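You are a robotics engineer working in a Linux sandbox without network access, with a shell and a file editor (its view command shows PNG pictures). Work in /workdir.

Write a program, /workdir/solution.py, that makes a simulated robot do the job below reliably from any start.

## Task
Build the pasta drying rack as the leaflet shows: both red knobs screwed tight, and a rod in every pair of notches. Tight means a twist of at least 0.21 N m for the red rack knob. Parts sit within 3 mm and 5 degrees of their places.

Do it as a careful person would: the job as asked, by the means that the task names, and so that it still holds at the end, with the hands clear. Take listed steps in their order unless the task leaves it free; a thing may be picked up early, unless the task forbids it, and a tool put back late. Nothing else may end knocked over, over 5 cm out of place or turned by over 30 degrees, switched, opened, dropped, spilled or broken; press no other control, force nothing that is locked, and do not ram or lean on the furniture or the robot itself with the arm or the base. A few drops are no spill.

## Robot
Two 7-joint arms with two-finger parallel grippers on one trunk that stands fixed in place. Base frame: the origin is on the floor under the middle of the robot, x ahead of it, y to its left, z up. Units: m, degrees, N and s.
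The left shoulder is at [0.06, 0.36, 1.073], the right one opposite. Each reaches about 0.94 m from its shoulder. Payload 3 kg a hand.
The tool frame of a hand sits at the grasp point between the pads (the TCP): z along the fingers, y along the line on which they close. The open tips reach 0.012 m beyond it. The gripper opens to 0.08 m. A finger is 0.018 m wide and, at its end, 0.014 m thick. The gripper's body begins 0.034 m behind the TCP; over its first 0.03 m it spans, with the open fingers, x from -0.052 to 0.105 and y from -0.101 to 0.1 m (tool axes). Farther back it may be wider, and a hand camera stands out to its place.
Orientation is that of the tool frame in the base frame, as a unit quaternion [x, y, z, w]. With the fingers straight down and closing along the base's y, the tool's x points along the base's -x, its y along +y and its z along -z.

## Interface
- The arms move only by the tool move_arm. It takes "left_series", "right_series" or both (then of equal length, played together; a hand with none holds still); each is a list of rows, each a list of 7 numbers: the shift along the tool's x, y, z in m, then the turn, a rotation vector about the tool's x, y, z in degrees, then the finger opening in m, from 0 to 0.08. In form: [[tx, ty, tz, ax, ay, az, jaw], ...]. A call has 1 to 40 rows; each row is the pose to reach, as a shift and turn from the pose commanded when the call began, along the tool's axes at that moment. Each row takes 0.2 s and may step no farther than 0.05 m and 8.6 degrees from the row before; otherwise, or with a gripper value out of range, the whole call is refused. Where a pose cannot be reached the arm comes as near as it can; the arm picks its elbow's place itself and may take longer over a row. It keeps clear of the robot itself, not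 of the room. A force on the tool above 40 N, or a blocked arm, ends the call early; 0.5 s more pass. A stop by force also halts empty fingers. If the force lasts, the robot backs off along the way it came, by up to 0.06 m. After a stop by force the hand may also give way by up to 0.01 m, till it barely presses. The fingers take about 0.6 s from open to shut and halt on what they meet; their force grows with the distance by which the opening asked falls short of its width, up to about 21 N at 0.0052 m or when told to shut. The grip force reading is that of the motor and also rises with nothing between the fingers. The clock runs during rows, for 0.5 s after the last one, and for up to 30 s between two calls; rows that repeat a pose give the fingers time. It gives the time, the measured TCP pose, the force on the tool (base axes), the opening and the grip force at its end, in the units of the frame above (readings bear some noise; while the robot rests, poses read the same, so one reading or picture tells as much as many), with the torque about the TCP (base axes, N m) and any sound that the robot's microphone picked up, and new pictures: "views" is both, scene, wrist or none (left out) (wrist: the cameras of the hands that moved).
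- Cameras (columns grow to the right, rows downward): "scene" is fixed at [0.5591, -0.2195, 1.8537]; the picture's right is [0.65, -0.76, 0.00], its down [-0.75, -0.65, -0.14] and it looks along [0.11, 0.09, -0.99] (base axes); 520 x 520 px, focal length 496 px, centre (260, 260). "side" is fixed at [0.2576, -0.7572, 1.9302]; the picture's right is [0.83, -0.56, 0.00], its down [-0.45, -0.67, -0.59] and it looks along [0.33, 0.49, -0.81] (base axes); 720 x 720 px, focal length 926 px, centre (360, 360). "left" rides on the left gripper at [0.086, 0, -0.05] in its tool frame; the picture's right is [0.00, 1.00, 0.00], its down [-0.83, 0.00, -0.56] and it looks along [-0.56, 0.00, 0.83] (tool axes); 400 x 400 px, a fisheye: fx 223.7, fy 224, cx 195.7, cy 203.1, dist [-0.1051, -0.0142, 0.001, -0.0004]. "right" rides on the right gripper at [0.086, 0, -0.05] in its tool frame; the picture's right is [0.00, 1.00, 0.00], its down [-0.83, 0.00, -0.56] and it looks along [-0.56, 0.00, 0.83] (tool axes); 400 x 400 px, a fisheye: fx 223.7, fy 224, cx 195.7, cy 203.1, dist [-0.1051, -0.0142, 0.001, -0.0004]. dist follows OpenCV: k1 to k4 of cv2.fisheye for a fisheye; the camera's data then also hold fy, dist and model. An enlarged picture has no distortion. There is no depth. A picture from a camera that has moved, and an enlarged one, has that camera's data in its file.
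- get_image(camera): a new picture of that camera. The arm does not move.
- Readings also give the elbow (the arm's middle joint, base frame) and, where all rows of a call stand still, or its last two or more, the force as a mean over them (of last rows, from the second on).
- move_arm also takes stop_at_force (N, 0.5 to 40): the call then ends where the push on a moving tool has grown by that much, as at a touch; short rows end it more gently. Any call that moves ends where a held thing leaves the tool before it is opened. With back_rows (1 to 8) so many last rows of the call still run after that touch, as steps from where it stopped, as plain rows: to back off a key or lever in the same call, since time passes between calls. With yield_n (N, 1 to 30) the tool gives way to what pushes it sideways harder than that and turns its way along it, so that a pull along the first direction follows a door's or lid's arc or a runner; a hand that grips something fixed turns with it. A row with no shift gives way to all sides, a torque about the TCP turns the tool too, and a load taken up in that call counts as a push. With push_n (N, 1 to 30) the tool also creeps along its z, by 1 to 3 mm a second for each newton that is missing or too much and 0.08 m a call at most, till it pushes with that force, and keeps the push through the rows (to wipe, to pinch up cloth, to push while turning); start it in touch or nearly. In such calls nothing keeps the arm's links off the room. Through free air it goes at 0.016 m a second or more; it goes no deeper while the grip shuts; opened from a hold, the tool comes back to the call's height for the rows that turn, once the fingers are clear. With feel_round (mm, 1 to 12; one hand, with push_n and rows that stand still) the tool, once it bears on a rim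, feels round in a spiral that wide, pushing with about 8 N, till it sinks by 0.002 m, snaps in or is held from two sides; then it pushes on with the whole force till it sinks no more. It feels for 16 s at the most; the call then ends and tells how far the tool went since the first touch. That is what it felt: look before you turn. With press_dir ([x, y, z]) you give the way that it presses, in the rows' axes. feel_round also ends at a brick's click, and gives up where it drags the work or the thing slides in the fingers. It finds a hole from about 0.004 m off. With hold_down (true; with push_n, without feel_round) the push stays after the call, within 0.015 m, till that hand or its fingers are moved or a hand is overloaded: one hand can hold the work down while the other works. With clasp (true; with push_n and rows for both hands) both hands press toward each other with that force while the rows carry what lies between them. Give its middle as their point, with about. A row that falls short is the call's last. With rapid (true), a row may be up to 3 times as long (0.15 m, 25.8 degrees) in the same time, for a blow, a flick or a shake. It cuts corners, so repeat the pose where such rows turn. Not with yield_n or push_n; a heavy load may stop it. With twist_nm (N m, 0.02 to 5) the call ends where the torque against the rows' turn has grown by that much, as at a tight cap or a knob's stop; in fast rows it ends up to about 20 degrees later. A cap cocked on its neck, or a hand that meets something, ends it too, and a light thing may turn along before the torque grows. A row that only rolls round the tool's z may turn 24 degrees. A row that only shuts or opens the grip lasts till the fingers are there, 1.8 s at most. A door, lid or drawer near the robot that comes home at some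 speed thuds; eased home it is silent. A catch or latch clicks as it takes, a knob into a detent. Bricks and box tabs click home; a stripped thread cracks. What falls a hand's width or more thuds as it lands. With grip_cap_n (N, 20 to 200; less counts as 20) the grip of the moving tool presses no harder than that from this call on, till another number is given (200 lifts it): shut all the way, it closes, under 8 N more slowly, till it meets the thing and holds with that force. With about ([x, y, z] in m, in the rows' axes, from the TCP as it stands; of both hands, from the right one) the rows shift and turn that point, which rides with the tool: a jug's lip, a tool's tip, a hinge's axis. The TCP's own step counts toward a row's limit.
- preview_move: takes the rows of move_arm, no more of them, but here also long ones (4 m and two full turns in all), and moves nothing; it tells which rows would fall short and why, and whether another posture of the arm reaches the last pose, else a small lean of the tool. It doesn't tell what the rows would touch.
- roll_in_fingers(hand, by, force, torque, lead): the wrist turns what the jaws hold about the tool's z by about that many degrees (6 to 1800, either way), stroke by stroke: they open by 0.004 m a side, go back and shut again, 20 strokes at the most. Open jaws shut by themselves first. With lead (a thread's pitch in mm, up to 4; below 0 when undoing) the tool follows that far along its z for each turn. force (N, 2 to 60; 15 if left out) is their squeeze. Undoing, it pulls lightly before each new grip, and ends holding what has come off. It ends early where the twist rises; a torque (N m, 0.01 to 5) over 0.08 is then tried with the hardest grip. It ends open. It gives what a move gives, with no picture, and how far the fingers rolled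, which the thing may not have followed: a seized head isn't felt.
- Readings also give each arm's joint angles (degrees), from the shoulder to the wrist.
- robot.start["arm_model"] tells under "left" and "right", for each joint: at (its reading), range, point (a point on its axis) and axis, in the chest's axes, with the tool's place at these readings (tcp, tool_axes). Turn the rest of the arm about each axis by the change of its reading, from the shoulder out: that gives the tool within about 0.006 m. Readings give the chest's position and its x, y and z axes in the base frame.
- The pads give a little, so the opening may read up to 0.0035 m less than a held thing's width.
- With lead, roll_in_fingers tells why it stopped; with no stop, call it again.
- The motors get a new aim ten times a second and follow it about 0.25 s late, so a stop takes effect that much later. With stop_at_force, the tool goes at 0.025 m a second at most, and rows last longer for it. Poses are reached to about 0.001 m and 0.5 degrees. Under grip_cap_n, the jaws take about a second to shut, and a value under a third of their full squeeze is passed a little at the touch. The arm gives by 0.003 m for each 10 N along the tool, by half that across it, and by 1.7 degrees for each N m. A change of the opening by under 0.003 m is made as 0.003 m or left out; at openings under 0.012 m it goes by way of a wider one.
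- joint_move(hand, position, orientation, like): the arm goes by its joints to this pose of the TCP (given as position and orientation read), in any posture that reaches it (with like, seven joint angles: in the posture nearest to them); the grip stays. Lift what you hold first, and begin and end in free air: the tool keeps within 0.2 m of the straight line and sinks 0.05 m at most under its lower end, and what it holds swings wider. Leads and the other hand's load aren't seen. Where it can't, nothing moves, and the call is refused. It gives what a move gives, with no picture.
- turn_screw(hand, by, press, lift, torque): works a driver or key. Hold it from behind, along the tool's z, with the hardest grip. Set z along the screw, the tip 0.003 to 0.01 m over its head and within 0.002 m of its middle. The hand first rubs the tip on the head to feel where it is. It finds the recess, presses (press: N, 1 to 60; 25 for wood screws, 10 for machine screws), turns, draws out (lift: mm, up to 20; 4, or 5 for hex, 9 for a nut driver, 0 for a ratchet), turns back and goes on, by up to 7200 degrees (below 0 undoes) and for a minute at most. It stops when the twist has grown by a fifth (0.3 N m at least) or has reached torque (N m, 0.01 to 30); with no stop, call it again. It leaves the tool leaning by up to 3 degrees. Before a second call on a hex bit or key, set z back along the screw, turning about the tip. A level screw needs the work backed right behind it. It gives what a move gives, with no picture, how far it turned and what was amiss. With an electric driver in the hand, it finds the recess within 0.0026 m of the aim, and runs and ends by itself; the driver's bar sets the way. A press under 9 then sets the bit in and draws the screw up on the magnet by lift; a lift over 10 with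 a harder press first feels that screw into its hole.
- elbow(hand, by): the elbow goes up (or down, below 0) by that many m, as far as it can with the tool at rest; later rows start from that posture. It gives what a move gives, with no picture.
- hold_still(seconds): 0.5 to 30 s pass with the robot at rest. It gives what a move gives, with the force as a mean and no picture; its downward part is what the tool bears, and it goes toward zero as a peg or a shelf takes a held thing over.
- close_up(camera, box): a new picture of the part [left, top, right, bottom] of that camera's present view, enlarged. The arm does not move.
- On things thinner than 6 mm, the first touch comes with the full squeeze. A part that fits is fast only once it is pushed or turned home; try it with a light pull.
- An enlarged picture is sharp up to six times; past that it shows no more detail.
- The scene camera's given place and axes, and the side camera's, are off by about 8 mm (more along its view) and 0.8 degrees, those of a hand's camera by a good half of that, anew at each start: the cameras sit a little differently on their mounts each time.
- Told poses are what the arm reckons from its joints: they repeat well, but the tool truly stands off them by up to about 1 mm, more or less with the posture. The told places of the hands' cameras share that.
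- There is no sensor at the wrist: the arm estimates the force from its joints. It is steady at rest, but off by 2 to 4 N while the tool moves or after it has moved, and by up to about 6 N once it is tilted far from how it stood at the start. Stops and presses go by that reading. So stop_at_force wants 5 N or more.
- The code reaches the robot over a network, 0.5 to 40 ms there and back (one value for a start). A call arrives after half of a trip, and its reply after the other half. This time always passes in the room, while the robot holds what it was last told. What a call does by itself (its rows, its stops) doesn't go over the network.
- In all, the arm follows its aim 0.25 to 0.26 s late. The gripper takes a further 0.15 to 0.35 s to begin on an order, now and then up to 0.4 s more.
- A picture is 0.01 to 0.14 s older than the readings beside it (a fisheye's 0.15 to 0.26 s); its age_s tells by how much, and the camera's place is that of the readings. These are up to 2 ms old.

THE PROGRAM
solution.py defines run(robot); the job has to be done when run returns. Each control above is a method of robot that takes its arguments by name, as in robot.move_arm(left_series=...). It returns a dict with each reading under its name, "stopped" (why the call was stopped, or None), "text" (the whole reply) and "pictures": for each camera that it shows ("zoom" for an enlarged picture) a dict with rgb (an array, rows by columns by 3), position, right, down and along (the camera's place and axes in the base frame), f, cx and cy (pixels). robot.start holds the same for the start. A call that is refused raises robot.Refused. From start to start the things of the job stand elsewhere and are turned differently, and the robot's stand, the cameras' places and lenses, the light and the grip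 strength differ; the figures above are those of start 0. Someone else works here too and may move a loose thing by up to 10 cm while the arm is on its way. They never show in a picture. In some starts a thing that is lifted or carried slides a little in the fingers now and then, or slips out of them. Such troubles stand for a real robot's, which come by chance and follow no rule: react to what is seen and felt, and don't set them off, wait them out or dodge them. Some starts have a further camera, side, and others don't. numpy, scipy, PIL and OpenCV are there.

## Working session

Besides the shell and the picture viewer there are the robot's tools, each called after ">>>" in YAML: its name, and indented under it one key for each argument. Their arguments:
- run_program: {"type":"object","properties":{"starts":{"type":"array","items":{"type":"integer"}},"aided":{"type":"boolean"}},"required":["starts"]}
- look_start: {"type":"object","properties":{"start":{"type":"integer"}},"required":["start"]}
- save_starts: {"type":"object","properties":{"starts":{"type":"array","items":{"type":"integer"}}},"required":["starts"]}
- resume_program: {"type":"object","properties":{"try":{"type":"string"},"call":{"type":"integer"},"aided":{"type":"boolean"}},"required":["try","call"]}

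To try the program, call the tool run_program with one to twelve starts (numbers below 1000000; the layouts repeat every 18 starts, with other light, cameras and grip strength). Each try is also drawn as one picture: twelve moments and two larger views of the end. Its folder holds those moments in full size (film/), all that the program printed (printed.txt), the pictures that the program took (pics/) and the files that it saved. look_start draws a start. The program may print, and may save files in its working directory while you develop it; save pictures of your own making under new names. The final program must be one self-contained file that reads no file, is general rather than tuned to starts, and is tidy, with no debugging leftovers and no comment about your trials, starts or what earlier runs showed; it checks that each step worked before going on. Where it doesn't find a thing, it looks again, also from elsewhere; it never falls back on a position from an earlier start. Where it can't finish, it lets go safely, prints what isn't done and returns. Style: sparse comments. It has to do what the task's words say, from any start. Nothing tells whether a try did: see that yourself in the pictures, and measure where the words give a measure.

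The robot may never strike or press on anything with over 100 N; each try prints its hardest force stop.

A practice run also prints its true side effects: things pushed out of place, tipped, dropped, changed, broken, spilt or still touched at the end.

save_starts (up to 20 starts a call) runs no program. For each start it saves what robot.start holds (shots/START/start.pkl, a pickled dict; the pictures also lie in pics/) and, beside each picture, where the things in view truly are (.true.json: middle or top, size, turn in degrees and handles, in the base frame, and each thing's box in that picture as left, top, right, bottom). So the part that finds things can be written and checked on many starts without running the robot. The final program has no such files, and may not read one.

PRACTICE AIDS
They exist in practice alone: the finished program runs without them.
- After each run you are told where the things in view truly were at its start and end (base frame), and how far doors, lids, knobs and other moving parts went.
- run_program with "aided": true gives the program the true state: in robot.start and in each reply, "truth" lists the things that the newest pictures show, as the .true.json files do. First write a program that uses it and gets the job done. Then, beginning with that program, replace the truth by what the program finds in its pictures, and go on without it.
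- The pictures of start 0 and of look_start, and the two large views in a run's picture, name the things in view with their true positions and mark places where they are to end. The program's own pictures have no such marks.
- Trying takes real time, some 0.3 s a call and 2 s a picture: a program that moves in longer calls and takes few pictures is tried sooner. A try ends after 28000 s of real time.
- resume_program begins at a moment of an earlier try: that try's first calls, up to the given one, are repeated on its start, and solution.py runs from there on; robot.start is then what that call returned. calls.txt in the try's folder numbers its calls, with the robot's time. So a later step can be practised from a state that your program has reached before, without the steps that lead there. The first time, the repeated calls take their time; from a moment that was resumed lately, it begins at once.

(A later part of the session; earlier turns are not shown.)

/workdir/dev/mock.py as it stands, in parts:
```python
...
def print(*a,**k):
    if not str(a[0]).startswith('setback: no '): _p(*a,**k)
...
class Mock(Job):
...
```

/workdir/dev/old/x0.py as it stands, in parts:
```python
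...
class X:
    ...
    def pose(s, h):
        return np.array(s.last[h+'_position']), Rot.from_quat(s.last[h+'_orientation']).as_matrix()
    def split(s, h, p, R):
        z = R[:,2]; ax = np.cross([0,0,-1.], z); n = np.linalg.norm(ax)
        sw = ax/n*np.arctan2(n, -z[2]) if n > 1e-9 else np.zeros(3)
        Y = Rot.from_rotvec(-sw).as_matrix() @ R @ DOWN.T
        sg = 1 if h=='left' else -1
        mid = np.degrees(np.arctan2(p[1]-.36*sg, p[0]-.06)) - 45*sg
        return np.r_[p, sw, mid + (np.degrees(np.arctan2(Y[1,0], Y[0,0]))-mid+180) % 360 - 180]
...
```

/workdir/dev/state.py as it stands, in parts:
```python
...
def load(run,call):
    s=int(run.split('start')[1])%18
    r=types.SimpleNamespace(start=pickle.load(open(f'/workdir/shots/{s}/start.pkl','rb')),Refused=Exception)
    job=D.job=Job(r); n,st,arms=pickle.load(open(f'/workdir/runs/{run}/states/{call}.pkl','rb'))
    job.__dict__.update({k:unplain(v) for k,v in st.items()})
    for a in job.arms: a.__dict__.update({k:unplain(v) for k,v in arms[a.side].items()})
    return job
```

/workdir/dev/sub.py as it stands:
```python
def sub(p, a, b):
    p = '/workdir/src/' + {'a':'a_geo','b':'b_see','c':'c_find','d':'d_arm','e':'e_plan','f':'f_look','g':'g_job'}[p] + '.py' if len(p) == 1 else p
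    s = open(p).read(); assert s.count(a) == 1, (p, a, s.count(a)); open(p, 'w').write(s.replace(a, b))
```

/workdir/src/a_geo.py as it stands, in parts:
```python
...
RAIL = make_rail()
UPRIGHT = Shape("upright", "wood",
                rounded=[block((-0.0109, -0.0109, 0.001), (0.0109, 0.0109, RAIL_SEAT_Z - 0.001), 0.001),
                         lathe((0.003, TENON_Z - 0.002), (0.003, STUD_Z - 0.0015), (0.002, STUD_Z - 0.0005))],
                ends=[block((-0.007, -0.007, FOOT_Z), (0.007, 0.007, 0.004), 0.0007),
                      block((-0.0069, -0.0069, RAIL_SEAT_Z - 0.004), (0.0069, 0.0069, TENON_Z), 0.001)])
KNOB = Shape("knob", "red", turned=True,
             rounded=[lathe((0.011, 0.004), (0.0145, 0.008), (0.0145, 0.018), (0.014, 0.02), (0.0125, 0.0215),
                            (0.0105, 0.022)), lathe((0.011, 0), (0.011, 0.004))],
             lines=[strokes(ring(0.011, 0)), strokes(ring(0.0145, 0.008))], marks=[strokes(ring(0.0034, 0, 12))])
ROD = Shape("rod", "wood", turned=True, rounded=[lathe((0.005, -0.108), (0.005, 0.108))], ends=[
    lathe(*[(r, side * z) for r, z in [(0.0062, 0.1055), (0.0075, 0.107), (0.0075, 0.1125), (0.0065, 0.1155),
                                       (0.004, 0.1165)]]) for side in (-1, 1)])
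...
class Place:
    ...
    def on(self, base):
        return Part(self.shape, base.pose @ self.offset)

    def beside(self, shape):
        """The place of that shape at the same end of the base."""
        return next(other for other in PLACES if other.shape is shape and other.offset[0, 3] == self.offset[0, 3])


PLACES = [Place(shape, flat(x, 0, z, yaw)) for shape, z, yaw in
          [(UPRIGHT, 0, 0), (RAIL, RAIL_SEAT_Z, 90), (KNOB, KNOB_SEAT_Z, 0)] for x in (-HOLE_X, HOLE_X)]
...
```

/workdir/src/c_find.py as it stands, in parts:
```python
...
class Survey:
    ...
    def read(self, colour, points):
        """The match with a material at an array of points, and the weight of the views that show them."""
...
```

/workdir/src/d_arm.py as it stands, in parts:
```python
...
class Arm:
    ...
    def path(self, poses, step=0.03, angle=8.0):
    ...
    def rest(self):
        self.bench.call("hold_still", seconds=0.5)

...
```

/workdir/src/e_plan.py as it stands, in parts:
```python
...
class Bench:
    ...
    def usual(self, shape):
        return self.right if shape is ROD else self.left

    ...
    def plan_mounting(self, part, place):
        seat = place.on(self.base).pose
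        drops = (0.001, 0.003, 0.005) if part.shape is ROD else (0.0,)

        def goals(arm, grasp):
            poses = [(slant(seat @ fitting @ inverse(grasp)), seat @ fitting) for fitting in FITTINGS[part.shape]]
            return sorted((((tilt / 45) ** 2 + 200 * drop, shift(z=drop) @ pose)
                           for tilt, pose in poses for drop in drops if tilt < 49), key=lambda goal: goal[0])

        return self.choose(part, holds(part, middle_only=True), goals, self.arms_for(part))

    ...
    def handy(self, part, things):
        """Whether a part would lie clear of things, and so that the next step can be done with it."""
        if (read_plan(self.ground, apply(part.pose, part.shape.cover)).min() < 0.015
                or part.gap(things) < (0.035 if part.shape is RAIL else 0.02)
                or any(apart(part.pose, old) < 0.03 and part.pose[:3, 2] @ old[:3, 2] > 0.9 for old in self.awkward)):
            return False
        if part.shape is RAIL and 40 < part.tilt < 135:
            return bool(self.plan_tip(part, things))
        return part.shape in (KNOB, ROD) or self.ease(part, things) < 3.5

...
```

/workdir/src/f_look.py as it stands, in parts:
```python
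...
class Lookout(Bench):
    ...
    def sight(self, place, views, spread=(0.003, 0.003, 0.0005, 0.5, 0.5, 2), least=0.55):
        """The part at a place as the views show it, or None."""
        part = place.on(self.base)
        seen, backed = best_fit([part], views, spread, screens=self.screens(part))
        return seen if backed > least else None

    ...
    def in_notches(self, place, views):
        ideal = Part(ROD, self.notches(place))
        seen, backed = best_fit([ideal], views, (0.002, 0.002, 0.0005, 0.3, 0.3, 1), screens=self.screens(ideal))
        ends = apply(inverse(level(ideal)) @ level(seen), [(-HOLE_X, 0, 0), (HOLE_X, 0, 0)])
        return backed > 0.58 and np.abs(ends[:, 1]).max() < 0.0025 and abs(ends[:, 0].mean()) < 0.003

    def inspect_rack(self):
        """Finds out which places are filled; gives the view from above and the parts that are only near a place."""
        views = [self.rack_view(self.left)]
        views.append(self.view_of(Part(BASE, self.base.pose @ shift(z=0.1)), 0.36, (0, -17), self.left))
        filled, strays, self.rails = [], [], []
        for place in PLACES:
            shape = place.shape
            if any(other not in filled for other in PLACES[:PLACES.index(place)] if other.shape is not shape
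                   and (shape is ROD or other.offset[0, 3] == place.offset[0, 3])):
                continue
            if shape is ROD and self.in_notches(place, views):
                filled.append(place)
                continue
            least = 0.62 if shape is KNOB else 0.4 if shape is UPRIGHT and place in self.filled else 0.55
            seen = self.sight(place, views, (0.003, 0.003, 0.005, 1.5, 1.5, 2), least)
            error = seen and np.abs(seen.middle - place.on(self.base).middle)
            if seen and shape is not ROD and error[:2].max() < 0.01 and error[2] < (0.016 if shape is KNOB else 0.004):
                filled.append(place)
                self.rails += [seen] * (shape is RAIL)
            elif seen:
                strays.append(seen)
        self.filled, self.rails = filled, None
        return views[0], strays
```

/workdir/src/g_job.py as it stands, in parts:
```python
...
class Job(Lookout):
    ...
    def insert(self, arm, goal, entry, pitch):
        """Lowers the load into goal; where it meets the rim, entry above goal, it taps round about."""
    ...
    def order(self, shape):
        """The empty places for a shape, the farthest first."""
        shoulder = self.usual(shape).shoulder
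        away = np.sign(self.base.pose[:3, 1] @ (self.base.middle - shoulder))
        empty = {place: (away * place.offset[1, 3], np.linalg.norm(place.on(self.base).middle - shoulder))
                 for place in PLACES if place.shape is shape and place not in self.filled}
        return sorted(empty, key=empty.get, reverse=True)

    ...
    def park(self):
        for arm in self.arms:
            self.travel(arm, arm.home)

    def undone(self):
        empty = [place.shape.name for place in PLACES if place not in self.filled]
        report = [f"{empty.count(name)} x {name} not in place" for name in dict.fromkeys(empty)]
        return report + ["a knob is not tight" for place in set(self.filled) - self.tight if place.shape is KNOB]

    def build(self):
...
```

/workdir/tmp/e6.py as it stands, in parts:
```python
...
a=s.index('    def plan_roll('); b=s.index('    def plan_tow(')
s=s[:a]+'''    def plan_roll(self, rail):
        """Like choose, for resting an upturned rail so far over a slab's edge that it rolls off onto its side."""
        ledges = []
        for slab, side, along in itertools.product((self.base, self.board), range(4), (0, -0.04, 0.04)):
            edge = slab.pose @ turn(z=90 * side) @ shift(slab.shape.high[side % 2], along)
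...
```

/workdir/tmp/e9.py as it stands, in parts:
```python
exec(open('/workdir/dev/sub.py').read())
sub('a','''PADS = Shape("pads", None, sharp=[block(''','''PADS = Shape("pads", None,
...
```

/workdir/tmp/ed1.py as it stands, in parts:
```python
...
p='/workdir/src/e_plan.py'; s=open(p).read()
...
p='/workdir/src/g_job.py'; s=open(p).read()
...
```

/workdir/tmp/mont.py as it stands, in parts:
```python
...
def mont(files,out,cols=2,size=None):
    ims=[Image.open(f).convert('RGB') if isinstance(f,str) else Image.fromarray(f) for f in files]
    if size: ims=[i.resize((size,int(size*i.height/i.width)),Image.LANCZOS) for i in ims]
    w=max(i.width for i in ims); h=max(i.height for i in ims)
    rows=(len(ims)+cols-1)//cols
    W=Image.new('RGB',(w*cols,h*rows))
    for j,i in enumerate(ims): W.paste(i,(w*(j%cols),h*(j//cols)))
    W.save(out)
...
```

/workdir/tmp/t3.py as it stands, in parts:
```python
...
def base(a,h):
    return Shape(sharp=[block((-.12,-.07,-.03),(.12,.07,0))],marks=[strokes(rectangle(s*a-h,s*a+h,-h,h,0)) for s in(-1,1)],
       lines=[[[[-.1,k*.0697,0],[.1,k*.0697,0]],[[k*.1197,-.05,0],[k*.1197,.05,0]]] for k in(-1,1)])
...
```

```bash
cd /workdir; head -5 runs/049_start103/calls.txt | cut -c1-250; for s in 101 103; do echo == $s; grep -n -i -B3 -A2 "passed its limit\|left the tool" runs/049_start$s/calls.txt | cut -c1-260; done; ls runs/049_start103/pics | wc -l; ls runs/049_start103/pics | head -5; sed -n 80,200p dev/tail.py
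```

```text
1 1.0 s move_arm
2 1.7 s move_arm
3 4.1 s move_arm
4 9.5 s move_arm
5 10.5 s hold_still
== 101
== 103
814
000_left.json
000_left.png
000_right.json
000_right.png
000_scene.json
def plain(o):
    if isinstance(o, Part): return ('Part', o.shape.name, o.pose)
    if isinstance(o, Shape): return ('Shape', o.name)
    if isinstance(o, Place): return ('Place', PLACES.index(o))
    if isinstance(o, Arm): return ('Arm', o.side)
    if isinstance(o, (list, set, tuple)): return (type(o).__name__, [plain(x) for x in o])
    if isinstance(o, dict): return ('dict', [(plain(k), plain(v)) for k, v in o.items()])
    if isinstance(o, np.ndarray) and o.size > 1000: return ('raw', np.float16(o))
    return ('raw', o)
def unplain(p):
    k = p[0]
    if k == 'Part': return Part(SHAPES[p[1]], p[2])
    if k == 'Shape': return SHAPES[p[1]]
    if k == 'Place': return PLACES[p[1]]
    if k == 'Arm': return getattr(D.job, p[1])
    if k == 'dict': return {unplain(a): unplain(b) for a, b in p[1]}
    if k == 'raw': return np.float32(p[1]) if isinstance(p[1], np.ndarray) and p[1].dtype == np.float16 else p[1]
    return dict(list=list, set=set, tuple=tuple)[k](unplain(x) for x in p[1])
def snapshot(job):
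    st = {k: plain(v) for k, v in job.__dict__.items() if k not in ('robot', 'readings', 'arms', 'left', 'right', 'review')}
    arms = {a.side: {k: plain(v) for k, v in a.__dict__.items() if k not in ('bench', 'lens')} | {'lens': ('raw', {k: v for k, v in a.lens.items() if k != 'rgb'})} for a in job.arms}
    os.makedirs('states', exist_ok=True); pickle.dump((D.n, st, arms), open('states/%d.pkl' % D.n, 'wb'))
def restore(robot, path):
    job = D.job = Job.__new__(Job); job.robot, job.readings = robot, robot.start
    job.arms = job.left, job.right = Arm.__new__(Arm), Arm.__new__(Arm)
    D.n, st, arms = pickle.load(open(path, 'rb'))
    for a, side in zip(job.arms, ('left', 'right')):
        a.bench = job; a.__dict__.update({k: unplain(v) for k, v in arms[side].items()})
    job.__dict__.update({k: unplain(v) for k, v in st.items()})
    for a in job.arms:
        if a.reading('grasp_force') > 10: a.opening = 0
    job.call('hold_still', seconds=0.5)
    return job
def dev_wrap(name):
    inner = getattr(Job, name)
    def dev_step(self, *a, **k):
        if name in ('advance', 'review'): snapshot(self)
        note('==', name, 'call', D.n, 'real %d' % (time.time() - D.t0), [x.shape.name + str(x.middle) if isinstance(x, Part) else 'place%d' % PLACES.index(x) for x in a if isinstance(x, (Part, Place))])
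        try: r = inner(self, *a, **k)
        except Setback as e: note('== SETBACK in', name, e); raise
        if name == 'review':
            note('   table %.4f' % self.table)
            for t in self.things(): note('   THING', t.shape.name, t.middle, 'yaw%.1f tilt%.1f' % (heading(t.pose[:3, 2 if t.shape is ROD else 0]), t.tilt))
        return r
    setattr(Job, name, dev_step)
for _name in 'advance review mount set_aside tip roll slide tow square tighten let_go inspect_rack screw'.split():
    if hasattr(Job, _name): dev_wrap(_name)
class Halt(BaseException): pass
_print = print
def print(*a, **k):
    if 'file' not in k:
        _print('[%d]' % D.n, *a); _print('PRINT', *a, file=D.log, flush=True)
        if str(a[0]).startswith('setback'):
            D.setbacks = getattr(D, 'setbacks', 0) + 1
            if D.setbacks > MAX_SETBACKS: raise Halt
    else: _print(*a, **k)
MAX_SETBACKS, RESUME, main = 99, None, None
_run = run
def run(robot):
    global Job
    D.log, D.robot = open('log.txt', 'w'), robot
    try:
        if FRESH:
            import types
            job = D.job = Job(types.SimpleNamespace(start=pickle.load(open('/workdir/shots/%d/start.pkl' % FRESH, 'rb'))))
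            job.robot, job.readings = robot, robot.start
        else: job = D.job = restore(robot, RESUME) if RESUME else Job(robot)
        if main: main(job)
        else:
            if RESUME:
                review = job.review
                def once(): job.review = review
                if job.calibrated and not os.environ.get('X') and SKIP_REVIEW: job.review = once
            cls = Job; Job = lambda robot: job
            try: _run(robot)
            finally: Job = cls
    except Halt: _print('halted')
    except Exception: traceback.print_exc(limit=-4, file=sys.stdout)
    finally:
        for e in D.views:
            v = e.pop('view'); e['mount'] = inverse(v.tool) @ v.camera
        pickle.dump(D.views, open('log.pkl', 'wb'))
        _print('calls', D.n, 'views', len(D.views), 'real %d' % (time.time() - D.t0))
SKIP_REVIEW = True; FRESH = None
```

View /workdir/runs/049_start103/film.png

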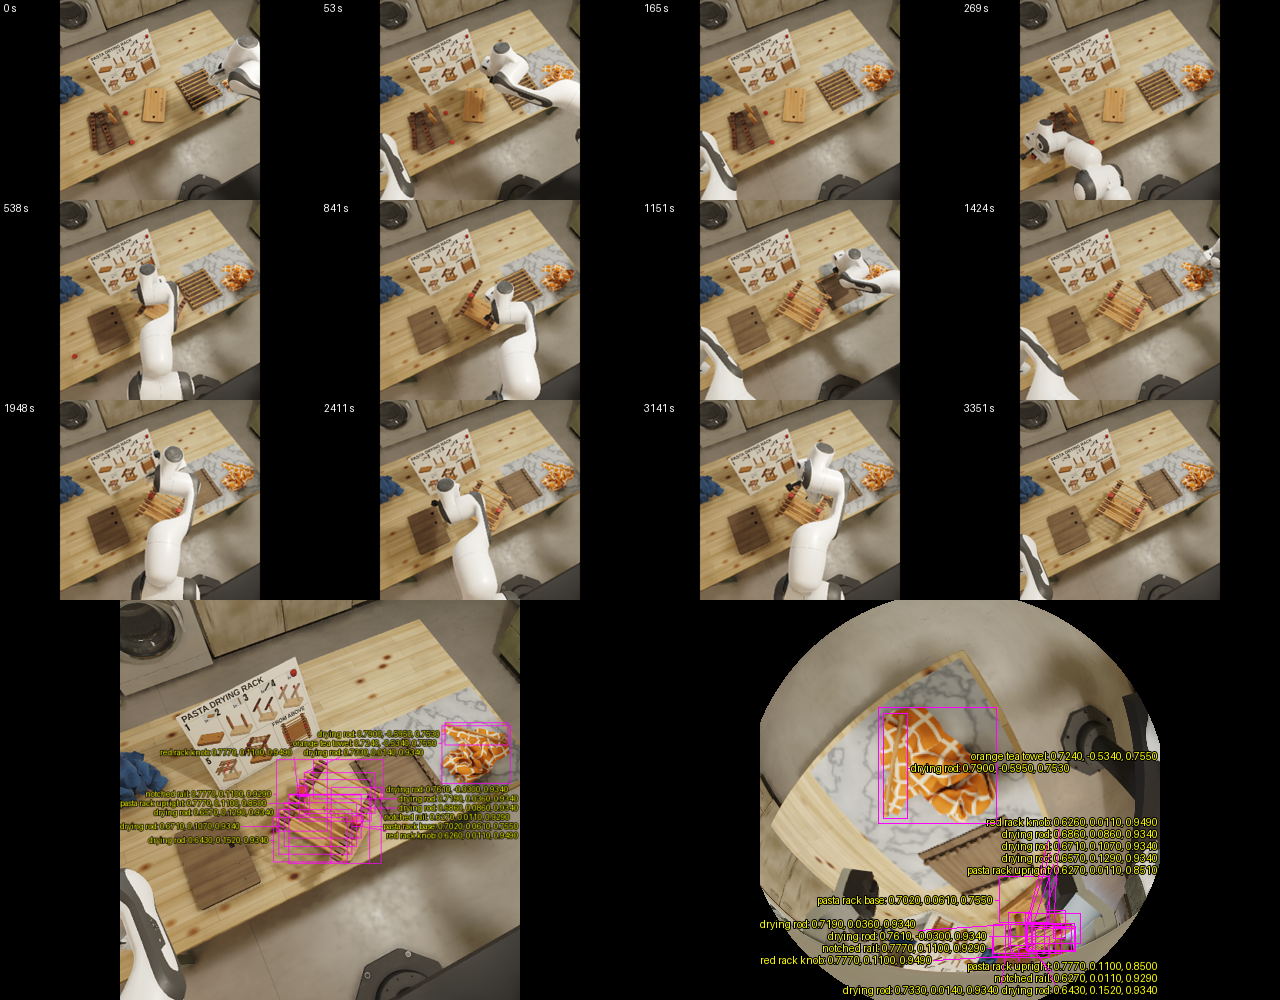

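```bash
cd /workdir; ls runs/049_start103/pics | sed -n '10,14p;800,814p' | tr '\n' ' '; cat runs/049_start103/pics/$(ls runs/049_start103/pics | grep json | tail -1); echo; sed -n '560,575p' runs/049_start103/calls.txt; cat tmp/mont.py; cat runs/049_start103/printed.txt | head -5
```

```text
007_zoom.png 010_zoom.json 010_zoom.png 014_zoom.json 014_zoom.png 971_zoom.png 975_zoom.json 975_zoom.png 978_zoom.json 978_zoom.png 985_zoom.json 985_zoom.png 988_zoom.json 988_zoom.png 991_zoom.json 991_zoom.png 995_zoom.json 995_zoom.png 998_zoom.json 998_zoom.png {"position": [0.7369, 0.2461, 1.1421], "right": [-0.0308, -0.9995, 0.0012], "down": [-0.9995, 0.0308, 0.0018], "along": [-0.0018, -0.0011, -1.0], "f": 240.0, "cx": 199.8, "cy": 199.8, "age_s": 0.241}
560 1004.5 s close_up
561 1005.9 s move_arm
562 1007.5 s move_arm
563 1008.6 s move_arm
564 1010.5 s move_arm
565 1016.0 s move_arm
566 1017.1 s hold_still
567 1017.1 s close_up
568 1020.6 s move_arm
569 1021.6 s hold_still
570 1021.6 s close_up
571 1023.0 s move_arm
572 1024.8 s move_arm
573 1026.1 s move_arm
574 1027.4 s move_arm
575 1032.2 s move_arm
import sys
from PIL import Image
def mont(files,out,cols=2,size=None):
    ims=[Image.open(f).convert('RGB') if isinstance(f,str) else Image.fromarray(f) for f in files]
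    if size: ims=[i.resize((size,int(size*i.height/i.width)),Image.LANCZOS) for i in ims]
    w=max(i.width for i in ims); h=max(i.height for i in ims)
    rows=(len(ims)+cols-1)//cols
    W=Image.new('RGB',(w*cols,h*rows))
    for j,i in enumerate(ims): W.paste(i,(w*(j%cols),h*(j//cols)))
    W.save(out)
if __name__=='__main__':
    mont(sys.argv[4:],sys.argv[1],int(sys.argv[2]),int(sys.argv[3]) or None)
setback: stopped in row 1 (left hand): the force on the tool passed its limit at 40 N (the readings are from after the stop); the commanded pose is now the measured one
setback: the fingers missed the rod
setback: the rod is not where it was expected
setback: one rod was not found
setback: the rod is not where it was expected
```

```bash
cd /workdir; cat > dev/pics.py <<'EOF'
"""pics.py RUN from to [list|size cols [stride]] : pictures of a run without dev logs"""
import sys,glob,json,os,numpy as np
from PIL import Image,ImageDraw
sys.path.insert(0,'/workdir/tmp')
from mont import mont
run=sys.argv[1]; T={int(l.split()[0]):float(l.split()[1]) for l in open(f'/workdir/runs/{run}/calls.txt')}
F=sorted((int(os.path.basename(f).split('_')[0]),f) for f in glob.glob(f'/workdir/runs/{run}/pics/*_zoom.png'))
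if sys.argv[2].startswith('['): F=[(n,f) for n,f in F if n in eval(sys.argv[2])]; rest=sys.argv[3:]
else: F=[(n,f) for n,f in F if int(sys.argv[2])<=n<=int(sys.argv[3])]; rest=sys.argv[4:]
if rest[0]=='list':
    for n,f in F:
        j=json.load(open(f[:-3]+'json')); p,a=np.array(j['position']),np.array(j['along']); hit=p+a*(.76-p[2])/a[2]
        print(n,'t%d'%T.get(n,0),p.round(2),'hit',hit[:2].round(2),'f%d'%j['f'],end=' | ')
else:
    ims=[]
    for n,f in F[::int(rest[2]) if len(rest)>2 else 1]:
        im=Image.open(f).convert('RGB').resize((int(rest[0]),)*2,Image.LANCZOS); ImageDraw.Draw(im).text((4,4),'%d t%d'%(n,T.get(n,0)),fill=(0,255,0)); ims.append(np.array(im))
    mont(ims,'/workdir/tmp/a.png',int(rest[1]))
EOF
python dev/pics.py 049_start103 640 860 list
```

```text
640 t1130 [0.7  0.06 1.21] hit [0.7  0.06] f240 | 643 t1131 [ 0.77 -0.36  0.89] hit [ 0.78 -0.27] f221 | 651 t1146 [ 0.6  -0.    1.02] hit [0.69 0.23] f202 | 652 t1147 [ 0.6  -0.    1.02] hit [0.69 0.23] f136 | 662 t1159 [0.7  0.06 1.21] hit [0.7  0.06] f240 | 665 t1164 [ 0.8  -0.36  0.89] hit [ 0.81 -0.27] f221 | 675 t1176 [ 0.63 -0.04  1.02] hit [0.75 0.12] f202 | 676 t1179 [ 0.63 -0.04  1.02] hit [0.75 0.12] f93 | 683 t1189 [0.7  0.06 1.21] hit [0.7  0.06] f240 | 686 t1192 [ 0.83 -0.36  0.89] hit [ 0.84 -0.28] f226 | 695 t1203 [ 0.65 -0.07  1.02] hit [0.74 0.16] f202 | 696 t1205 [ 0.65 -0.07  1.02] hit [0.74 0.16] f136 | 706 t1219 [0.7  0.06 1.21] hit [0.7  0.06] f240 | 710 t1226 [ 0.84 -0.36  0.88] hit [ 0.87 -0.27] f224 | 720 t1238 [ 0.59 -0.69  0.85] hit [ 0.65 -0.68] f203 | 729 t1250 [ 0.62 -0.69  1.01] hit [ 0.69 -0.65] f315 | 732 t1253 [ 0.77 -0.78  0.98] hit [ 0.7  -0.65] f306 | 735 t1257 [ 0.59 -0.71  0.87] hit [ 0.66 -0.66] f224 | 745 t1274 [ 0.67 -0.69  0.84] hit [ 0.71 -0.64] f199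 | 752 t1284 [ 0.7  -0.67  1.01] hit [ 0.74 -0.6 ] f314 | 755 t1287 [ 0.61 -0.51  0.98] hit [ 0.73 -0.59] f306 | 759 t1291 [ 0.67 -0.69  0.88] hit [ 0.72 -0.62] f225 | 767 t1301 [ 0.61 -0.71  0.84] hit [ 0.6  -0.66] f199 | 777 t1314 [ 0.6  -0.68  1.01] hit [ 0.6 -0.6] f316 | 780 t1323 [ 0.44 -0.59  0.98] hit [ 0.59 -0.59] f306 | 783 t1327 [ 0.59 -0.48  0.87] hit [ 0.6  -0.56] f224 | 793 t1343 [ 0.61 -0.71  0.84] hit [ 0.6  -0.66] f199 | 803 t1359 [ 0.64 -0.67  1.01] hit [ 0.6 -0.6] f355 | 807 t1362 [ 0.47 -0.67  0.98] hit [ 0.59 -0.6 ] f335 | 810 t1367 [ 0.61 -0.71  0.87] hit [ 0.6  -0.64] f224 | 820 t1386 [ 0.6  -0.71  0.84] hit [ 0.64 -0.68] f199 | 830 t1402 [ 0.62 -0.68  1.01] hit [ 0.69 -0.64] f314 | 833 t1405 [ 0.77 -0.78  0.97] hit [ 0.7  -0.65] f305 | 836 t1410 [ 0.65 -0.57  0.89] hit [ 0.7  -0.65] f226 | 844 t1424 [ 0.71 -0.54  1.14] hit [ 0.71 -0.54] f240 | 847 t1426 [ 0.73 -0.37  1.14] hit [ 0.73 -0.37] f240 | 850 t1430 [ 0.72 -0.15  1.14] hit [ 0.72 -0.15] f240 | 855 t1440 [ 0.72 -0.    1.13] hit [ 0.72 -0.  ] f240 | 858 t1443 [0.72 0.24 1.13] hit [0.72 0.24] f240 | 
```

```bash
cd /workdir; cat > dev/sweeps.py <<'EOF'
import sys,glob,json,os,numpy as np
for run in sys.argv[1:]:
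    F=sorted((int(os.path.basename(f).split('_')[0]),f) for f in glob.glob(f'/workdir/runs/{run}/pics/*_zoom.json'))
    out=[]
    for i,(n,f) in enumerate(F):
        j=json.load(open(f))
        if j['position'][1]<-.47 and j['position'][2]>1.1 and j['along'][2]<-.99 and abs(j['f']-240)<8: out.append((F[i-1][0] if i else 0,n))
    print(run,out)
EOF
python dev/sweeps.py 049_start101 049_start103 049_start105 049_start102; grep -n -B8 -A6 "passed its limit" runs/048_start51/log.txt | head -24 | cut -c1-220
```

```text
049_start101 [(0, 7), (232, 244), (359, 368)]
049_start103 [(0, 7), (383, 394), (836, 844), (925, 930), (978, 985), (1095, 1100), (1144, 1148), (1184, 1189), (1232, 1238), (1282, 1288), (1338, 1342), (1386, 1392), (1432, 1438), (1479, 1483), (1527, 1531), (1577, 1581), (1621, 1625), (1669, 1673), (1716, 1720), (1760, 1766)]
049_start105 [(0, 8), (219, 231), (718, 722), (846, 851), (964, 969), (1067, 1073), (1223, 1229), (1342, 1348), (1448, 1454), (1569, 1575), (1696, 1702), (1799, 1805), (1901, 1909), (1999, 2003), (2094, 2100)]
049_start102 [(0, 8), (248, 262), (383, 397)]
662-323 LOOK 50 confirm<clamp<take<fill f947
663-   FIT knob [50] confirm 0.92 mid [0.6747 0.5999 0.7513] yaw1.2 tilt0.7 moved [ 0.2 -0.3 -0.1  0.1 -0.1  0.2] err [ 0.7 -0.1  0.3] true yaw -70.0 tilt 0
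664-324 t556 move L 4 settle<clamp<take<fill  [0.6748 0.6004 0.7859] yaw-29.9 sl0 F [-0.3, 2.3, 0.0] T [-0.28, -0.02, 0.07] gap 0.0385 0.0 q -4 44 -17 99 19 39 -62
665-325 t557 move L 2 settle<clamp<take<fill  [0.6748 0.6004 0.785 ] yaw-29.9 sl0 F [0.6, 3.2, -0.2] T [-0.44, 0.09, -0.1] gap 0.0385 0.1 q -5 44 -17 99 19 39 -63
666-326 t558 move L 2 settle<clamp<take<fill  [0.6751 0.5995 0.785 ] yaw-29.9 sl0 F [0.5, 2.3, -0.6] T [-0.26, 0.21, -0.03] gap 0.0385 0.0 q -5 44 -17 100 20 38 -63
667-327 t559 move L 2 settle<clamp<take<fill  [0.6741 0.5997 0.786 ] yaw-29.9 sl0 F [-1.1, 2.2, -0.8] T [-0.28, -0.12, 0.01] gap 0.0385 0.1 q -4 44 -17 99 19 38 -62
668-328 t561 move L 6 clamp<take<fill {'stop_at_force': 10} [0.6751 0.6    0.7568] yaw-30.4 sl0 F [0.8, 2.7, -0.1] T [-0.4, 0.1, -0.09] gap 0.0385 0.0 q -6 48 -16 98 20 36 -64
669-329 t562 move L 1 grip<clamp<take<fill  [0.6752 0.5999 0.7569] yaw-30.4 sl0 F [0.9, 0.5, -0.5] T [-0.03, 0.07, -0.03] gap 0.0284 28.0 q -6 48 -16 98 20 37 -64
670:   >> stopped in row 1 (left hand): the force on the tool passed its limit at 40 N (the readings are from after the stop); the commanded pose is now the measured one
671:   STOPPED: stopped in row 1 (left hand): the force on the tool passed its limit at 40 N (the readings are from after the stop); the commanded pose is now the measured one
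672:== SETBACK in mount stopped in row 1 (left hand): the force on the tool passed its limit at 40 N (the readings are from after the stop); the commanded pose is now the measured one
673:== SETBACK in advance stopped in row 1 (left hand): the force on the tool passed its limit at 40 N (the readings are from after the stop); the commanded pose is now the measured one
674:PRINT setback: stopped in row 1 (left hand): the force on the tool passed its limit at 40 N (the readings are from after the stop); the commanded pose is now the measured one
675-== let_go call 329 real 798 []
676-330 t563 move L 1 grip<let_go  [0.6751 0.5998 0.7571] yaw-30.4 sl0 F [0.8, 0.5, -0.9] T [-0.04, 0.08, -0.04] gap 0.0384 0.1 q -6 47 -16 98 20 37 -64
677-331 t564 move L 4 let_go  [0.675  0.6006 0.797 ] yaw-30.4 sl0 F [-0.2, 2.6, -2.3] T [-0.25, -0.05, 0.03] gap 0.0384 0.0 q -5 43 -17 99 18 40 -63
678-== review call 331 real 799 []
679-332 t566 move L 8 travel<sweep<review  [0.6302 0.6192 1.0933] yaw-60.3 sl0 F [1.4, 1.7, -1.6] T [-0.23, 0.12, 0.02] gap 0.0384 0.1 q -7 13 -18 98 4 69 -87
680-333 t571 move R 17 travel<sweep<review  [ 0.6893 -0.5345  1.0415] yaw155.7 sl34 F [1.1, -0.5, 2.0] T [0.12, 0.17, -0.05] gap 0.08 0.0 q 5 9 -21 124 -8 12 -163
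```

```bash
cd /workdir; python dev/pics.py 049_start103 370 390 list; echo; python dev/pics.py 049_start101 222 240 list; echo;  python dev/pics.py 049_start101 345 365 list; echo; sed -n '380,393p' runs/049_start103/calls.txt | tr '\n' ';'; echo; sed -n '350,367p' runs/049_start101/calls.txt | tr '\n' ';'; echo; python dev/pics.py 049_start105 205 330 list; ls runs/048_start51/states | sort -n | tr '\n' ' '
```

```text
380 t670 [0.86 0.15 1.06] hit [0.67 0.06] f629 | 383 t676 [0.61 0.69 0.88] hit [0.69 0.67] f895 | 
224 t351 [0.82 0.19 1.04] hit [0.75 0.02] f620 | 228 t355 [0.81 0.18 1.04] hit [0.76 0.04] f585 | 232 t358 [0.74 0.67 0.85] hit [0.73 0.63] f585 | 
356 t608 [0.78 0.2  1.06] hit [ 0.79 -0.  ] f640 | 359 t615 [0.66 0.67 0.88] hit [0.71 0.61] f903 | 
380 670.5 s close_up;381 675.8 s move_arm;382 676.8 s hold_still;383 676.9 s close_up;384 684.9 s move_arm;385 685.9 s hold_still;386 685.9 s close_up;387 687.4 s move_arm;388 688.3 s move_arm;389 690.0 s move_arm;390 691.2 s move_arm;391 692.5 s move_arm;392 698.3 s move_arm;393 699.4 s hold_still;
350 596.5 s close_up;351 599.8 s move_arm;352 600.8 s hold_still;353 600.8 s close_up;354 607.2 s move_arm;355 608.2 s hold_still;356 608.2 s close_up;357 614.0 s move_arm;358 615.0 s hold_still;359 615.0 s close_up;360 621.4 s move_arm;361 622.4 s hold_still;362 622.4 s close_up;363 623.8 s move_arm;364 624.7 s move_arm;365 625.7 s move_arm;366 626.6 s move_arm;367 628.3 s move_arm;
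206 t348 [0.72 0.19 0.96] hit [ 0.89 -0.03] f198 | 207 t354 [0.72 0.19 0.96] hit [ 0.89 -0.03] f1047 | 219 t368 [0.67 0.4  0.88] hit [0.78 0.4 ] f93 | 231 t393 [ 0.74 -0.55  1.13] hit [ 0.73 -0.55] f240 | 234 t400 [ 0.72 -0.35  1.13] hit [ 0.72 -0.35] f240 | 237 t403 [ 0.74 -0.14  1.13] hit [ 0.74 -0.14] f240 | 242 t410 [0.73 0.02 1.14] hit [0.73 0.02] f240 | 245 t414 [0.73 0.23 1.14] hit [0.73 0.23] f240 | 248 t417 [0.74 0.43 1.15] hit [0.74 0.43] f240 | 251 t421 [0.74 0.63 1.15] hit [0.74 0.63] f240 | 254 t428 [0.72 0.06 1.22] hit [0.71 0.06] f240 | 258 t430 [0.82 0.24 1.16] hit [0.68 0.  ] f391 | 261 t434 [0.85 0.44 1.03] hit [0.78 0.4 ] f351 | 264 t438 [0.7  0.25 1.  ] hit [0.78 0.39] f310 | 268 t444 [0.74 0.38 1.03] hit [0.78 0.45] f311 | 271 t447 [0.78 0.54 1.03] hit [0.78 0.46] f286 | 274 t451 [0.72 0.71 0.91] hit [0.72 0.61] f1065 | 277 t457 [0.61 0.6  0.91] hit [0.71 0.6 ] f1065 | 280 t459 [0.55 0.36 0.92] hit [0.66 0.36] f1064 | 284 t462 [0.67 0.4  0.88] hit [0.78 0.4 ] f93 | 291 t470 [0.7  0.16 1.02] hit [ 0.84 -0.02] f202 | 292 t472 [0.7  0.16 1.02] hit [ 0.84 -0.02] f590 | 293 t475 [0.7  0.16 1.02] hit [ 0.84 -0.02] f628 | 304 t490 [0.68 0.46 0.88] hit [0.79 0.45] f121 | 314 t501 [0.56 0.05 1.02] hit [ 0.7  -0.13] f202 | 315 t504 [0.56 0.05 1.02] hit [ 0.7  -0.13] f595 | 316 t505 [0.56 0.05 1.02] hit [ 0.7  -0.13] f634 | 2.pkl 70.pkl 95.pkl 121.pkl 145.pkl 162.pkl 186.pkl 213.pkl 237.pkl 320.pkl 331.pkl 374.pkl 470.pkl 482.pkl 495.pkl 522.pkl 546.pkl 570.pkl 591.pkl 613.pkl 631.pkl 649.pkl 672.pkl 
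```

```bash
cd /workdir; python dev/pics.py 049_start105 590 722 list | tr '|' '\n' | awk '{printf "%s %s %s %s %s %s|", $1,$3,$4,$5,$6,$NF}' | cut -c1-1800; python dev/pics.py 049_start105 "range(636,660)" 400 4
```

```text
592 [ 0.63 -0.04 1. f205|593 [ 0.63 -0.04 1. f145|604 [0.71 0.06 1.27] hit f240|607 [ 0.74 -0.41 0.88] f226|614 [ 0.62 -0.01 1.01] f207|617 [ 0.62 -0.02 1. f210|618 [ 0.62 -0.02 1. f144|628 [0.72 0.06 1.2 ] f240|631 [ 0.75 -0.42 0.88] f225|639 [0.6 0.01 1.02] hit f206|640 [0.6 0.01 1.02] hit f188|648 [0.72 0.06 1.21] hit f240|651 [ 0.79 -0.42 0.88] f227|658 [0.57 0.05 1.02] hit f206|659 [0.57 0.05 1.02] hit f213|667 [0.72 0.06 1.27] hit f240|670 [ 0.83 -0.42 0.88] f225|681 [0.55 0.08 1.01] hit f207|682 [0.55 0.08 1.01] hit f148|689 [0.72 0.06 1.27] hit f240|692 [ 0.83 -0.42 0.88] f225|699 [0.53 0.1 1.01] hit f207|700 [0.53 0.1 1.01] hit f147|710 [0.71 0.06 1.28] hit f240|714 [0.71 0.06 1.29] hit f240|718 [0.71 0.27 1.16] hit f347|722 [ 0.72 -0.56 1.14] f240|      |Traceback (most recent call last):
  File "/workdir/dev/pics.py", line 9, in <module>
    else: F=[(n,f) for n,f in F if int(sys.argv[2])<=n<=int(sys.argv[3])]; rest=sys.argv[4:]
                                   ~~~^^^^^^^^^^^^^
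ValueError: invalid literal for int() with base 10: 'range(636,660)'
```

```bash
cd /workdir; python dev/pics.py 049_start105 "[714,718,2094,2090,2089,2088,2091]" 450 3; python dev/pics.py 049_start105 2120 2200 list
```

```text
2122 t0 [0.71 0.06 1.29] hit [0.71 0.06] f240 | 2125 t0 [ 0.53 -0.06  1.16] hit [0.76 0.08] f428 | 2128 t0 [0.7  0.12 1.06] hit [0.9 0.1] f544 | 2144 t0 [0.73 0.04 1.06] hit [0.85 0.21] f563 | 2147 t0 [0.72 0.06 1.22] hit [0.71 0.06] f240 | 2150 t0 [ 0.61 -0.13  1.16] hit [0.74 0.1 ] f393 | 
```

View /workdir/tmp/a.png

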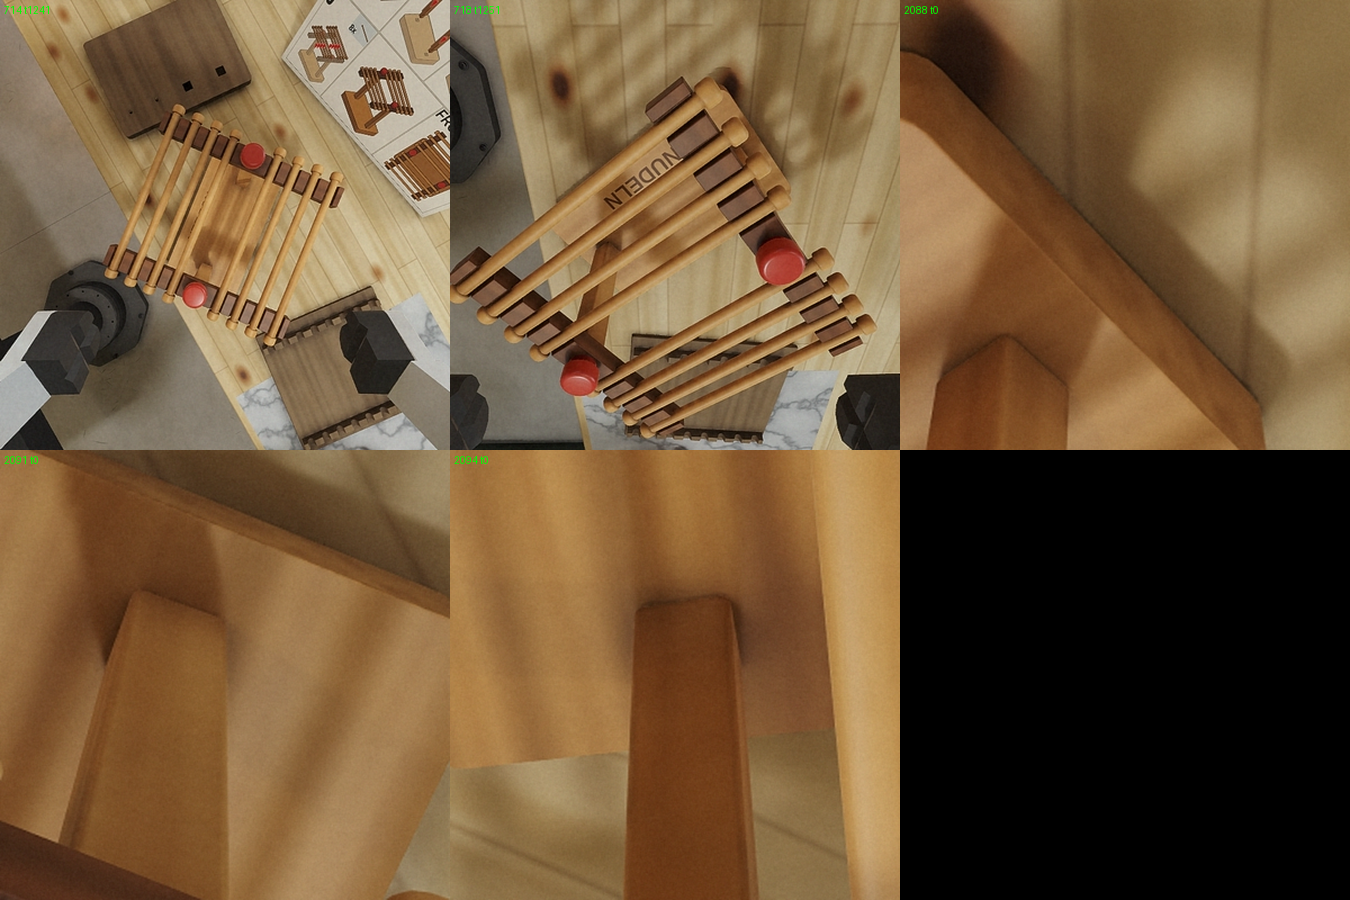

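```bash
cd /workdir; cat > tmp/e10.py <<'EOF'
exec(open('/workdir/dev/sub.py').read())
s=open('/workdir/src/f_look.py').read(); i=s.index('        filled, strays, self.rails = [], [], []')
s=s[:i]+'''        seated, strays = {}, []
        for place in PLACES:
            shape, self.rails = place.shape, [seen for one, seen in seated.items() if one.shape is RAIL]
            if shape is KNOB and place.beside(RAIL) not in seated or shape is ROD and len(self.rails) < 2:
                continue
            if shape is ROD and self.in_notches(place, views):
                seated[place] = None
                continue
            doubtful = shape is KNOB or shape is RAIL and place.beside(UPRIGHT) not in seated
            least = 0.62 if doubtful else 0.4 if shape is UPRIGHT and place in self.filled else 0.55
            seen = self.sight(place, views, (0.003, 0.003, 0.005, 1.5, 1.5, 2), least)
            error = seen and np.abs(seen.middle - place.on(self.base).middle)
            if seen and shape is not ROD and error[:2].max() < 0.01 and error[2] < (0.016 if shape is KNOB else 0.004):
                # A rail may hide the upright that bears it.
                seated[place.beside(UPRIGHT)], seated[place] = None, seen
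            elif seen:
                strays.append(seen)
        self.filled, self.rails = list(seated), None
        return views[0], strays


'''
open('/workdir/src/f_look.py','w').write(s)
sub('g','''        """The empty places for a shape, the farthest first."""
        shoulder = self.usual(shape).shoulder
        away = np.sign(self.base.pose[:3, 1] @ (self.base.middle - shoulder))
''','''        """The empty places for a shape, the farthest first; the rods go on from the end at which they began."""
        shoulder, begun = self.usual(shape).shoulder, round(sum(place.offset[1, 3] for place in self.filled), 3)
        away = np.sign(begun or self.base.pose[:3, 1] @ (self.base.middle - shoulder))
''')
sub('e','''        drops = (0.001, 0.003, 0.005) if part.shape is ROD else (0.0,)
''','''        drops = {0.001: 0.2, 0.003: 0.6, 0.005: 1, 0.012: 12, 0.015: 14} if part.shape is ROD else {0.0: 0}
''')
sub('e','''(tilt / 45) ** 2 + 200 * drop, shift''','''(tilt / 45) ** 2 + drops[drop], shift''')
sub('e','''part.shape.cover)).min() < 0.015
''','''part.shape.cover)).min() < (0.04 if part.shape is ROD else 0.015)
''')
EOF
tail -c 60 src/f_look.py | od -c | tail -3; python tmp/e10.py; awk 'length>120 {print FILENAME":"FNR}' src/*.py; cat > tmp/gap.py <<'EOF'
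src=open('/workdir/dev/mock.py').read().split('for s in eval')[0]
exec(src)
old=Mock.order
def order(self,shape):
    o=old(self,shape); k=PLACES[6+int(os.environ.get('K',1))]
    return [p for p in o if p is not k]+[p for p in o if p is k]
Mock.order=order
pm=Mock.plan_mounting
def plan(self,part,place):
    t=time.time(); r=pm(self,part,place)
    if part.shape is ROD: self.notes.append('(%s %.0fs)'%(r and round(1e3*(r[2][2,3]-place.on(self.base).pose[2,3])),time.time()-t))
    return r
Mock.plan_mounting=plan
for s in eval(sys.argv[1]):
    m=Mock(s)
    try: m.build(); m.park()
    except KeyboardInterrupt: pass
    print(s,m.undone() or 'OK',' '.join(n for n in m.notes if n[0]=='(' or n[:3]=='rod'),flush=True)
EOF
(K=1 N=50 timeout 500 python tmp/gap.py "[1,4,13,15]" > tmp/o1.txt 2>&1 & K=6 N=50 timeout 500 python tmp/gap.py "[0,7,10,13]" > tmp/o2.txt 2>&1; wait); cut -c1-260 tmp/o1.txt tmp/o2.txt
```

```text
0000040               r   e   t   u   r   n       v   i   e   w   s   [
0000060   0   ]   ,       s   t   r   a   y   s  \n  \n
0000074
1 OK (1 0s) rodR7>22 (1 0s) rodR0>7 (1 0s) rodR0>37 (1 0s) rodR0>0 (1 0s) rodR0>37 (1 0s) rodR0>37 (1 0s) rodR7>37 (12 0s) rodR15>15
4 OK (1 0s) rodR0>22 (1 0s) rodR0>37 (1 0s) rodR0>37 (1 0s) rodR0>37 (1 0s) rodR0>0 (1 0s) rodR0>37 (1 0s) rodR0>0 (12 0s) rodR15>15
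13 OK (1 0s) rodR7>0 (1 0s) rodR0>0 (1 0s) rodR0>37 (1 0s) rodR0>0 (1 0s) rodR0>37 (1 0s) rodR7>37 (1 0s) rodR7>37 (12 1s) rodR15>15
15 OK (1 0s) rodR7>0 (1 0s) rodR0>37 (1 0s) rodR0>37 (1 0s) rodR0>37 (1 0s) rodR0>0 (1 0s) rodR7>37 (1 0s) rodR0>0 (12 1s) rodR15>15
0 OK (1 0s) rodR7>0 (1 0s) rodR0>37 (1 0s) rodR0>37 (1 0s) rodR0>37 (1 0s) rodR0>0 (1 0s) rodR7>37 (1 0s) rodR7>0 (12 0s) rodR15>15
7 OK (1 0s) rodR7>7 (1 0s) rodR0>0 (1 0s) rodR0>37 (1 0s) rodR0>0 (1 0s) rodR0>37 (1 0s) rodR7>37 (1 0s) rodR7>37 (12 0s) rodR15>15
10 OK (1 0s) rodR7>7 (1 0s) rodR0>37 (1 0s) rodR0>37 (1 0s) rodR0>37 (1 0s) rodR0>0 (1 0s) rodR7>37 (1 0s) rodR0>0 (12 0s) rodR15>15
13 OK (1 0s) rodR7>0 (1 0s) rodR0>37 (1 0s) rodR0>37 (1 0s) rodR0>37 (1 0s) rodR0>0 (1 0s) rodR7>37 (1 0s) rodR7>0 (12 1s) rodR15>15
```

```bash
cd /workdir; cat dev/rv.py | cut -c1-220; grep -n "^== mount\|^== inspect" runs/048_start51/log.txt | tail -12
```

```text
exec(open('/workdir/dev/lib.py').read())
import re
SHAPES=dict(SH)
t=open('/workdir/dev/tail.py').read(); 
class D: job=None
exec(t[t.index('def unplain'):t.index('def snapshot')])
KEY={'upright':UPRIGHT,'notched rail':RAIL,'knob':KNOB,'drying rod':ROD}
def truths(views):
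    T=[]
    for v in views:
        for t in v.entry['truth'] or []:
            for k,s in KEY.items():
                if k in t['name'] and not any(s is o and np.linalg.norm(np.subtract(c,t['centre']))<.004 for o,c,_ in T): T.append((s,np.array(t['centre']),t))
    return T
class Off(Job):
    def sweep(self): return [(None,v) for v in self.V[:7]]
    def rack_view(self,arm):
        v=self.V[7]; self.base,b=fit(self.base,[v],(0.003,0.003,0,0,0,1.5),screens=self.rack); return v
    def view_of(self,*a,**k): return self.V[8]
    def inspect_rack(self):
        if 'rack_view' not in self.V[7].tag: return self.V[6],[]
        r=super().inspect_rack(); self.notes.append('filled%s strays%d'%([PLACES.index(p) for p in self.filled],len(r[1]))); return r
    def err(self,part):
        return min([np.linalg.norm(c-part.middle) for s,c,_ in self.T if s is part.shape],default=1)
    def examine(self,part):
        e=self.err(part); self.notes.append('%s%s%.0f'%(part.shape.name[:3],'~' if e<.02 else '!',e*1e3)+('@%.2f,%.2f'%tuple(part.middle[:2]) if e>.02 else ''))
        if e>.02: self.forget(part)
if os.environ.get('S'):
    _bf=best_fit
    def best_fit(group,views,*a,**k):
        p,b=_bf(group,views,*a,**k); f=sys._getframe(1)
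        if p.shape.name==os.environ['S'] and 'survey' in f.f_locals: print('  ',len(group),p.middle.round(3),'tilt%.0f b%.2f like%.2f err%.0f'%(p.tilt,b,f.f_locals['survey'].likeness(p),D.job.err(p)*1e3),'T'*f.f_locals.g
        return p,b
for run in sys.argv[1:]:
    d='/workdir/runs/'+run; V=views_of(d+'/log.pkl'); L=open(d+'/log.txt').read()
    if run<'038':
        b=truth_of(int(run.split('start')[1]))['pasta rack base'][0]
        for side in 'left','right':
            W=[v for v in V if v.entry['side']==side]; cal=[v for v in W if 'calibrate' in v.tag][:3]
            m=solve_mount(Part(BASE,flat(*b['centre'][:2],.7705,b['yaw'])),cal,[v for v in V[:7] if v in W],cal[0].mount,0)[0]
            for v in W: v.camera=v.tool@m
    calls=[int(c) for c in re.findall(r'== review call (\d+)',L)]; first=None
    for n,c in enumerate(calls):
        if os.environ.get('R') and n and str(n) not in os.environ['R'].split(','): continue
        i=next((i for i,v in enumerate(V) if 'sweep' in v.tag and int(v.tag.split()[0].split('/')[1])>c),None)
        if i is None or len(V)<i+9: continue
        job=D.job=Off.__new__(Off); job.left=job.right=None
        st=pickle.load(open(d+'/states/%d.pkl'%c,'rb'))[1]; job.__dict__.update({k:unplain(v) for k,v in st.items()})
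        job.V,job.notes,job.T=V[i:i+9],[],truths(V[i:i+9])
        job.phantoms=[]; job.clutter=CL if n else 0.0
        if n==0:
            job.table=.7405; job.calibrated=True; job.base=job.find_slab(Survey(job.V[:7],.7405),BASE)
        else:
            job.board,job.tray=first if first and not os.environ.get('FRESH') else (None,None)
            job.loose=[p for p in job.loose if job.err(p)<.02]
        t0=time.time()
        try: job.review()
        except Setback as e: job.notes.append(str(e))
        if n==0: CL=Survey(job.V[:7],.7405).without(job.things()).patches()
        first=first or (job.board,job.tray)
        bad=['%s%.0f'%(p.shape.name[:3],job.err(p)*1e3) for p in job.loose if job.err(p)>.004]
        print(run,c,'%.0fs'%(time.time()-t0),'board',job.board.middle[:2].round(3),'%.0f'%heading(job.board.pose[:3,0]),'tray',job.tray.middle[:2].round(3),'%.0f'%heading(job.tray.pose[:3,0]),' '.join(job.notes),'| missi
659:== mount call 320 real 788 ['place5']
705:== inspect_rack call 354 real 829 []
838:== mount call 374 real 875 ['place5']
987:== mount call 495 real 1251 ['place13']
1027:== mount call 522 real 1286 ['place12']
1061:== mount call 546 real 1320 ['place11']
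1095:== mount call 570 real 1353 ['place10']
1126:== mount call 591 real 1386 ['place9']
1158:== mount call 613 real 1421 ['place8']
1186:== mount call 631 real 1450 ['place7']
1214:== mount call 649 real 1479 ['place6']
1247:== inspect_rack call 672 real 1511 []
```

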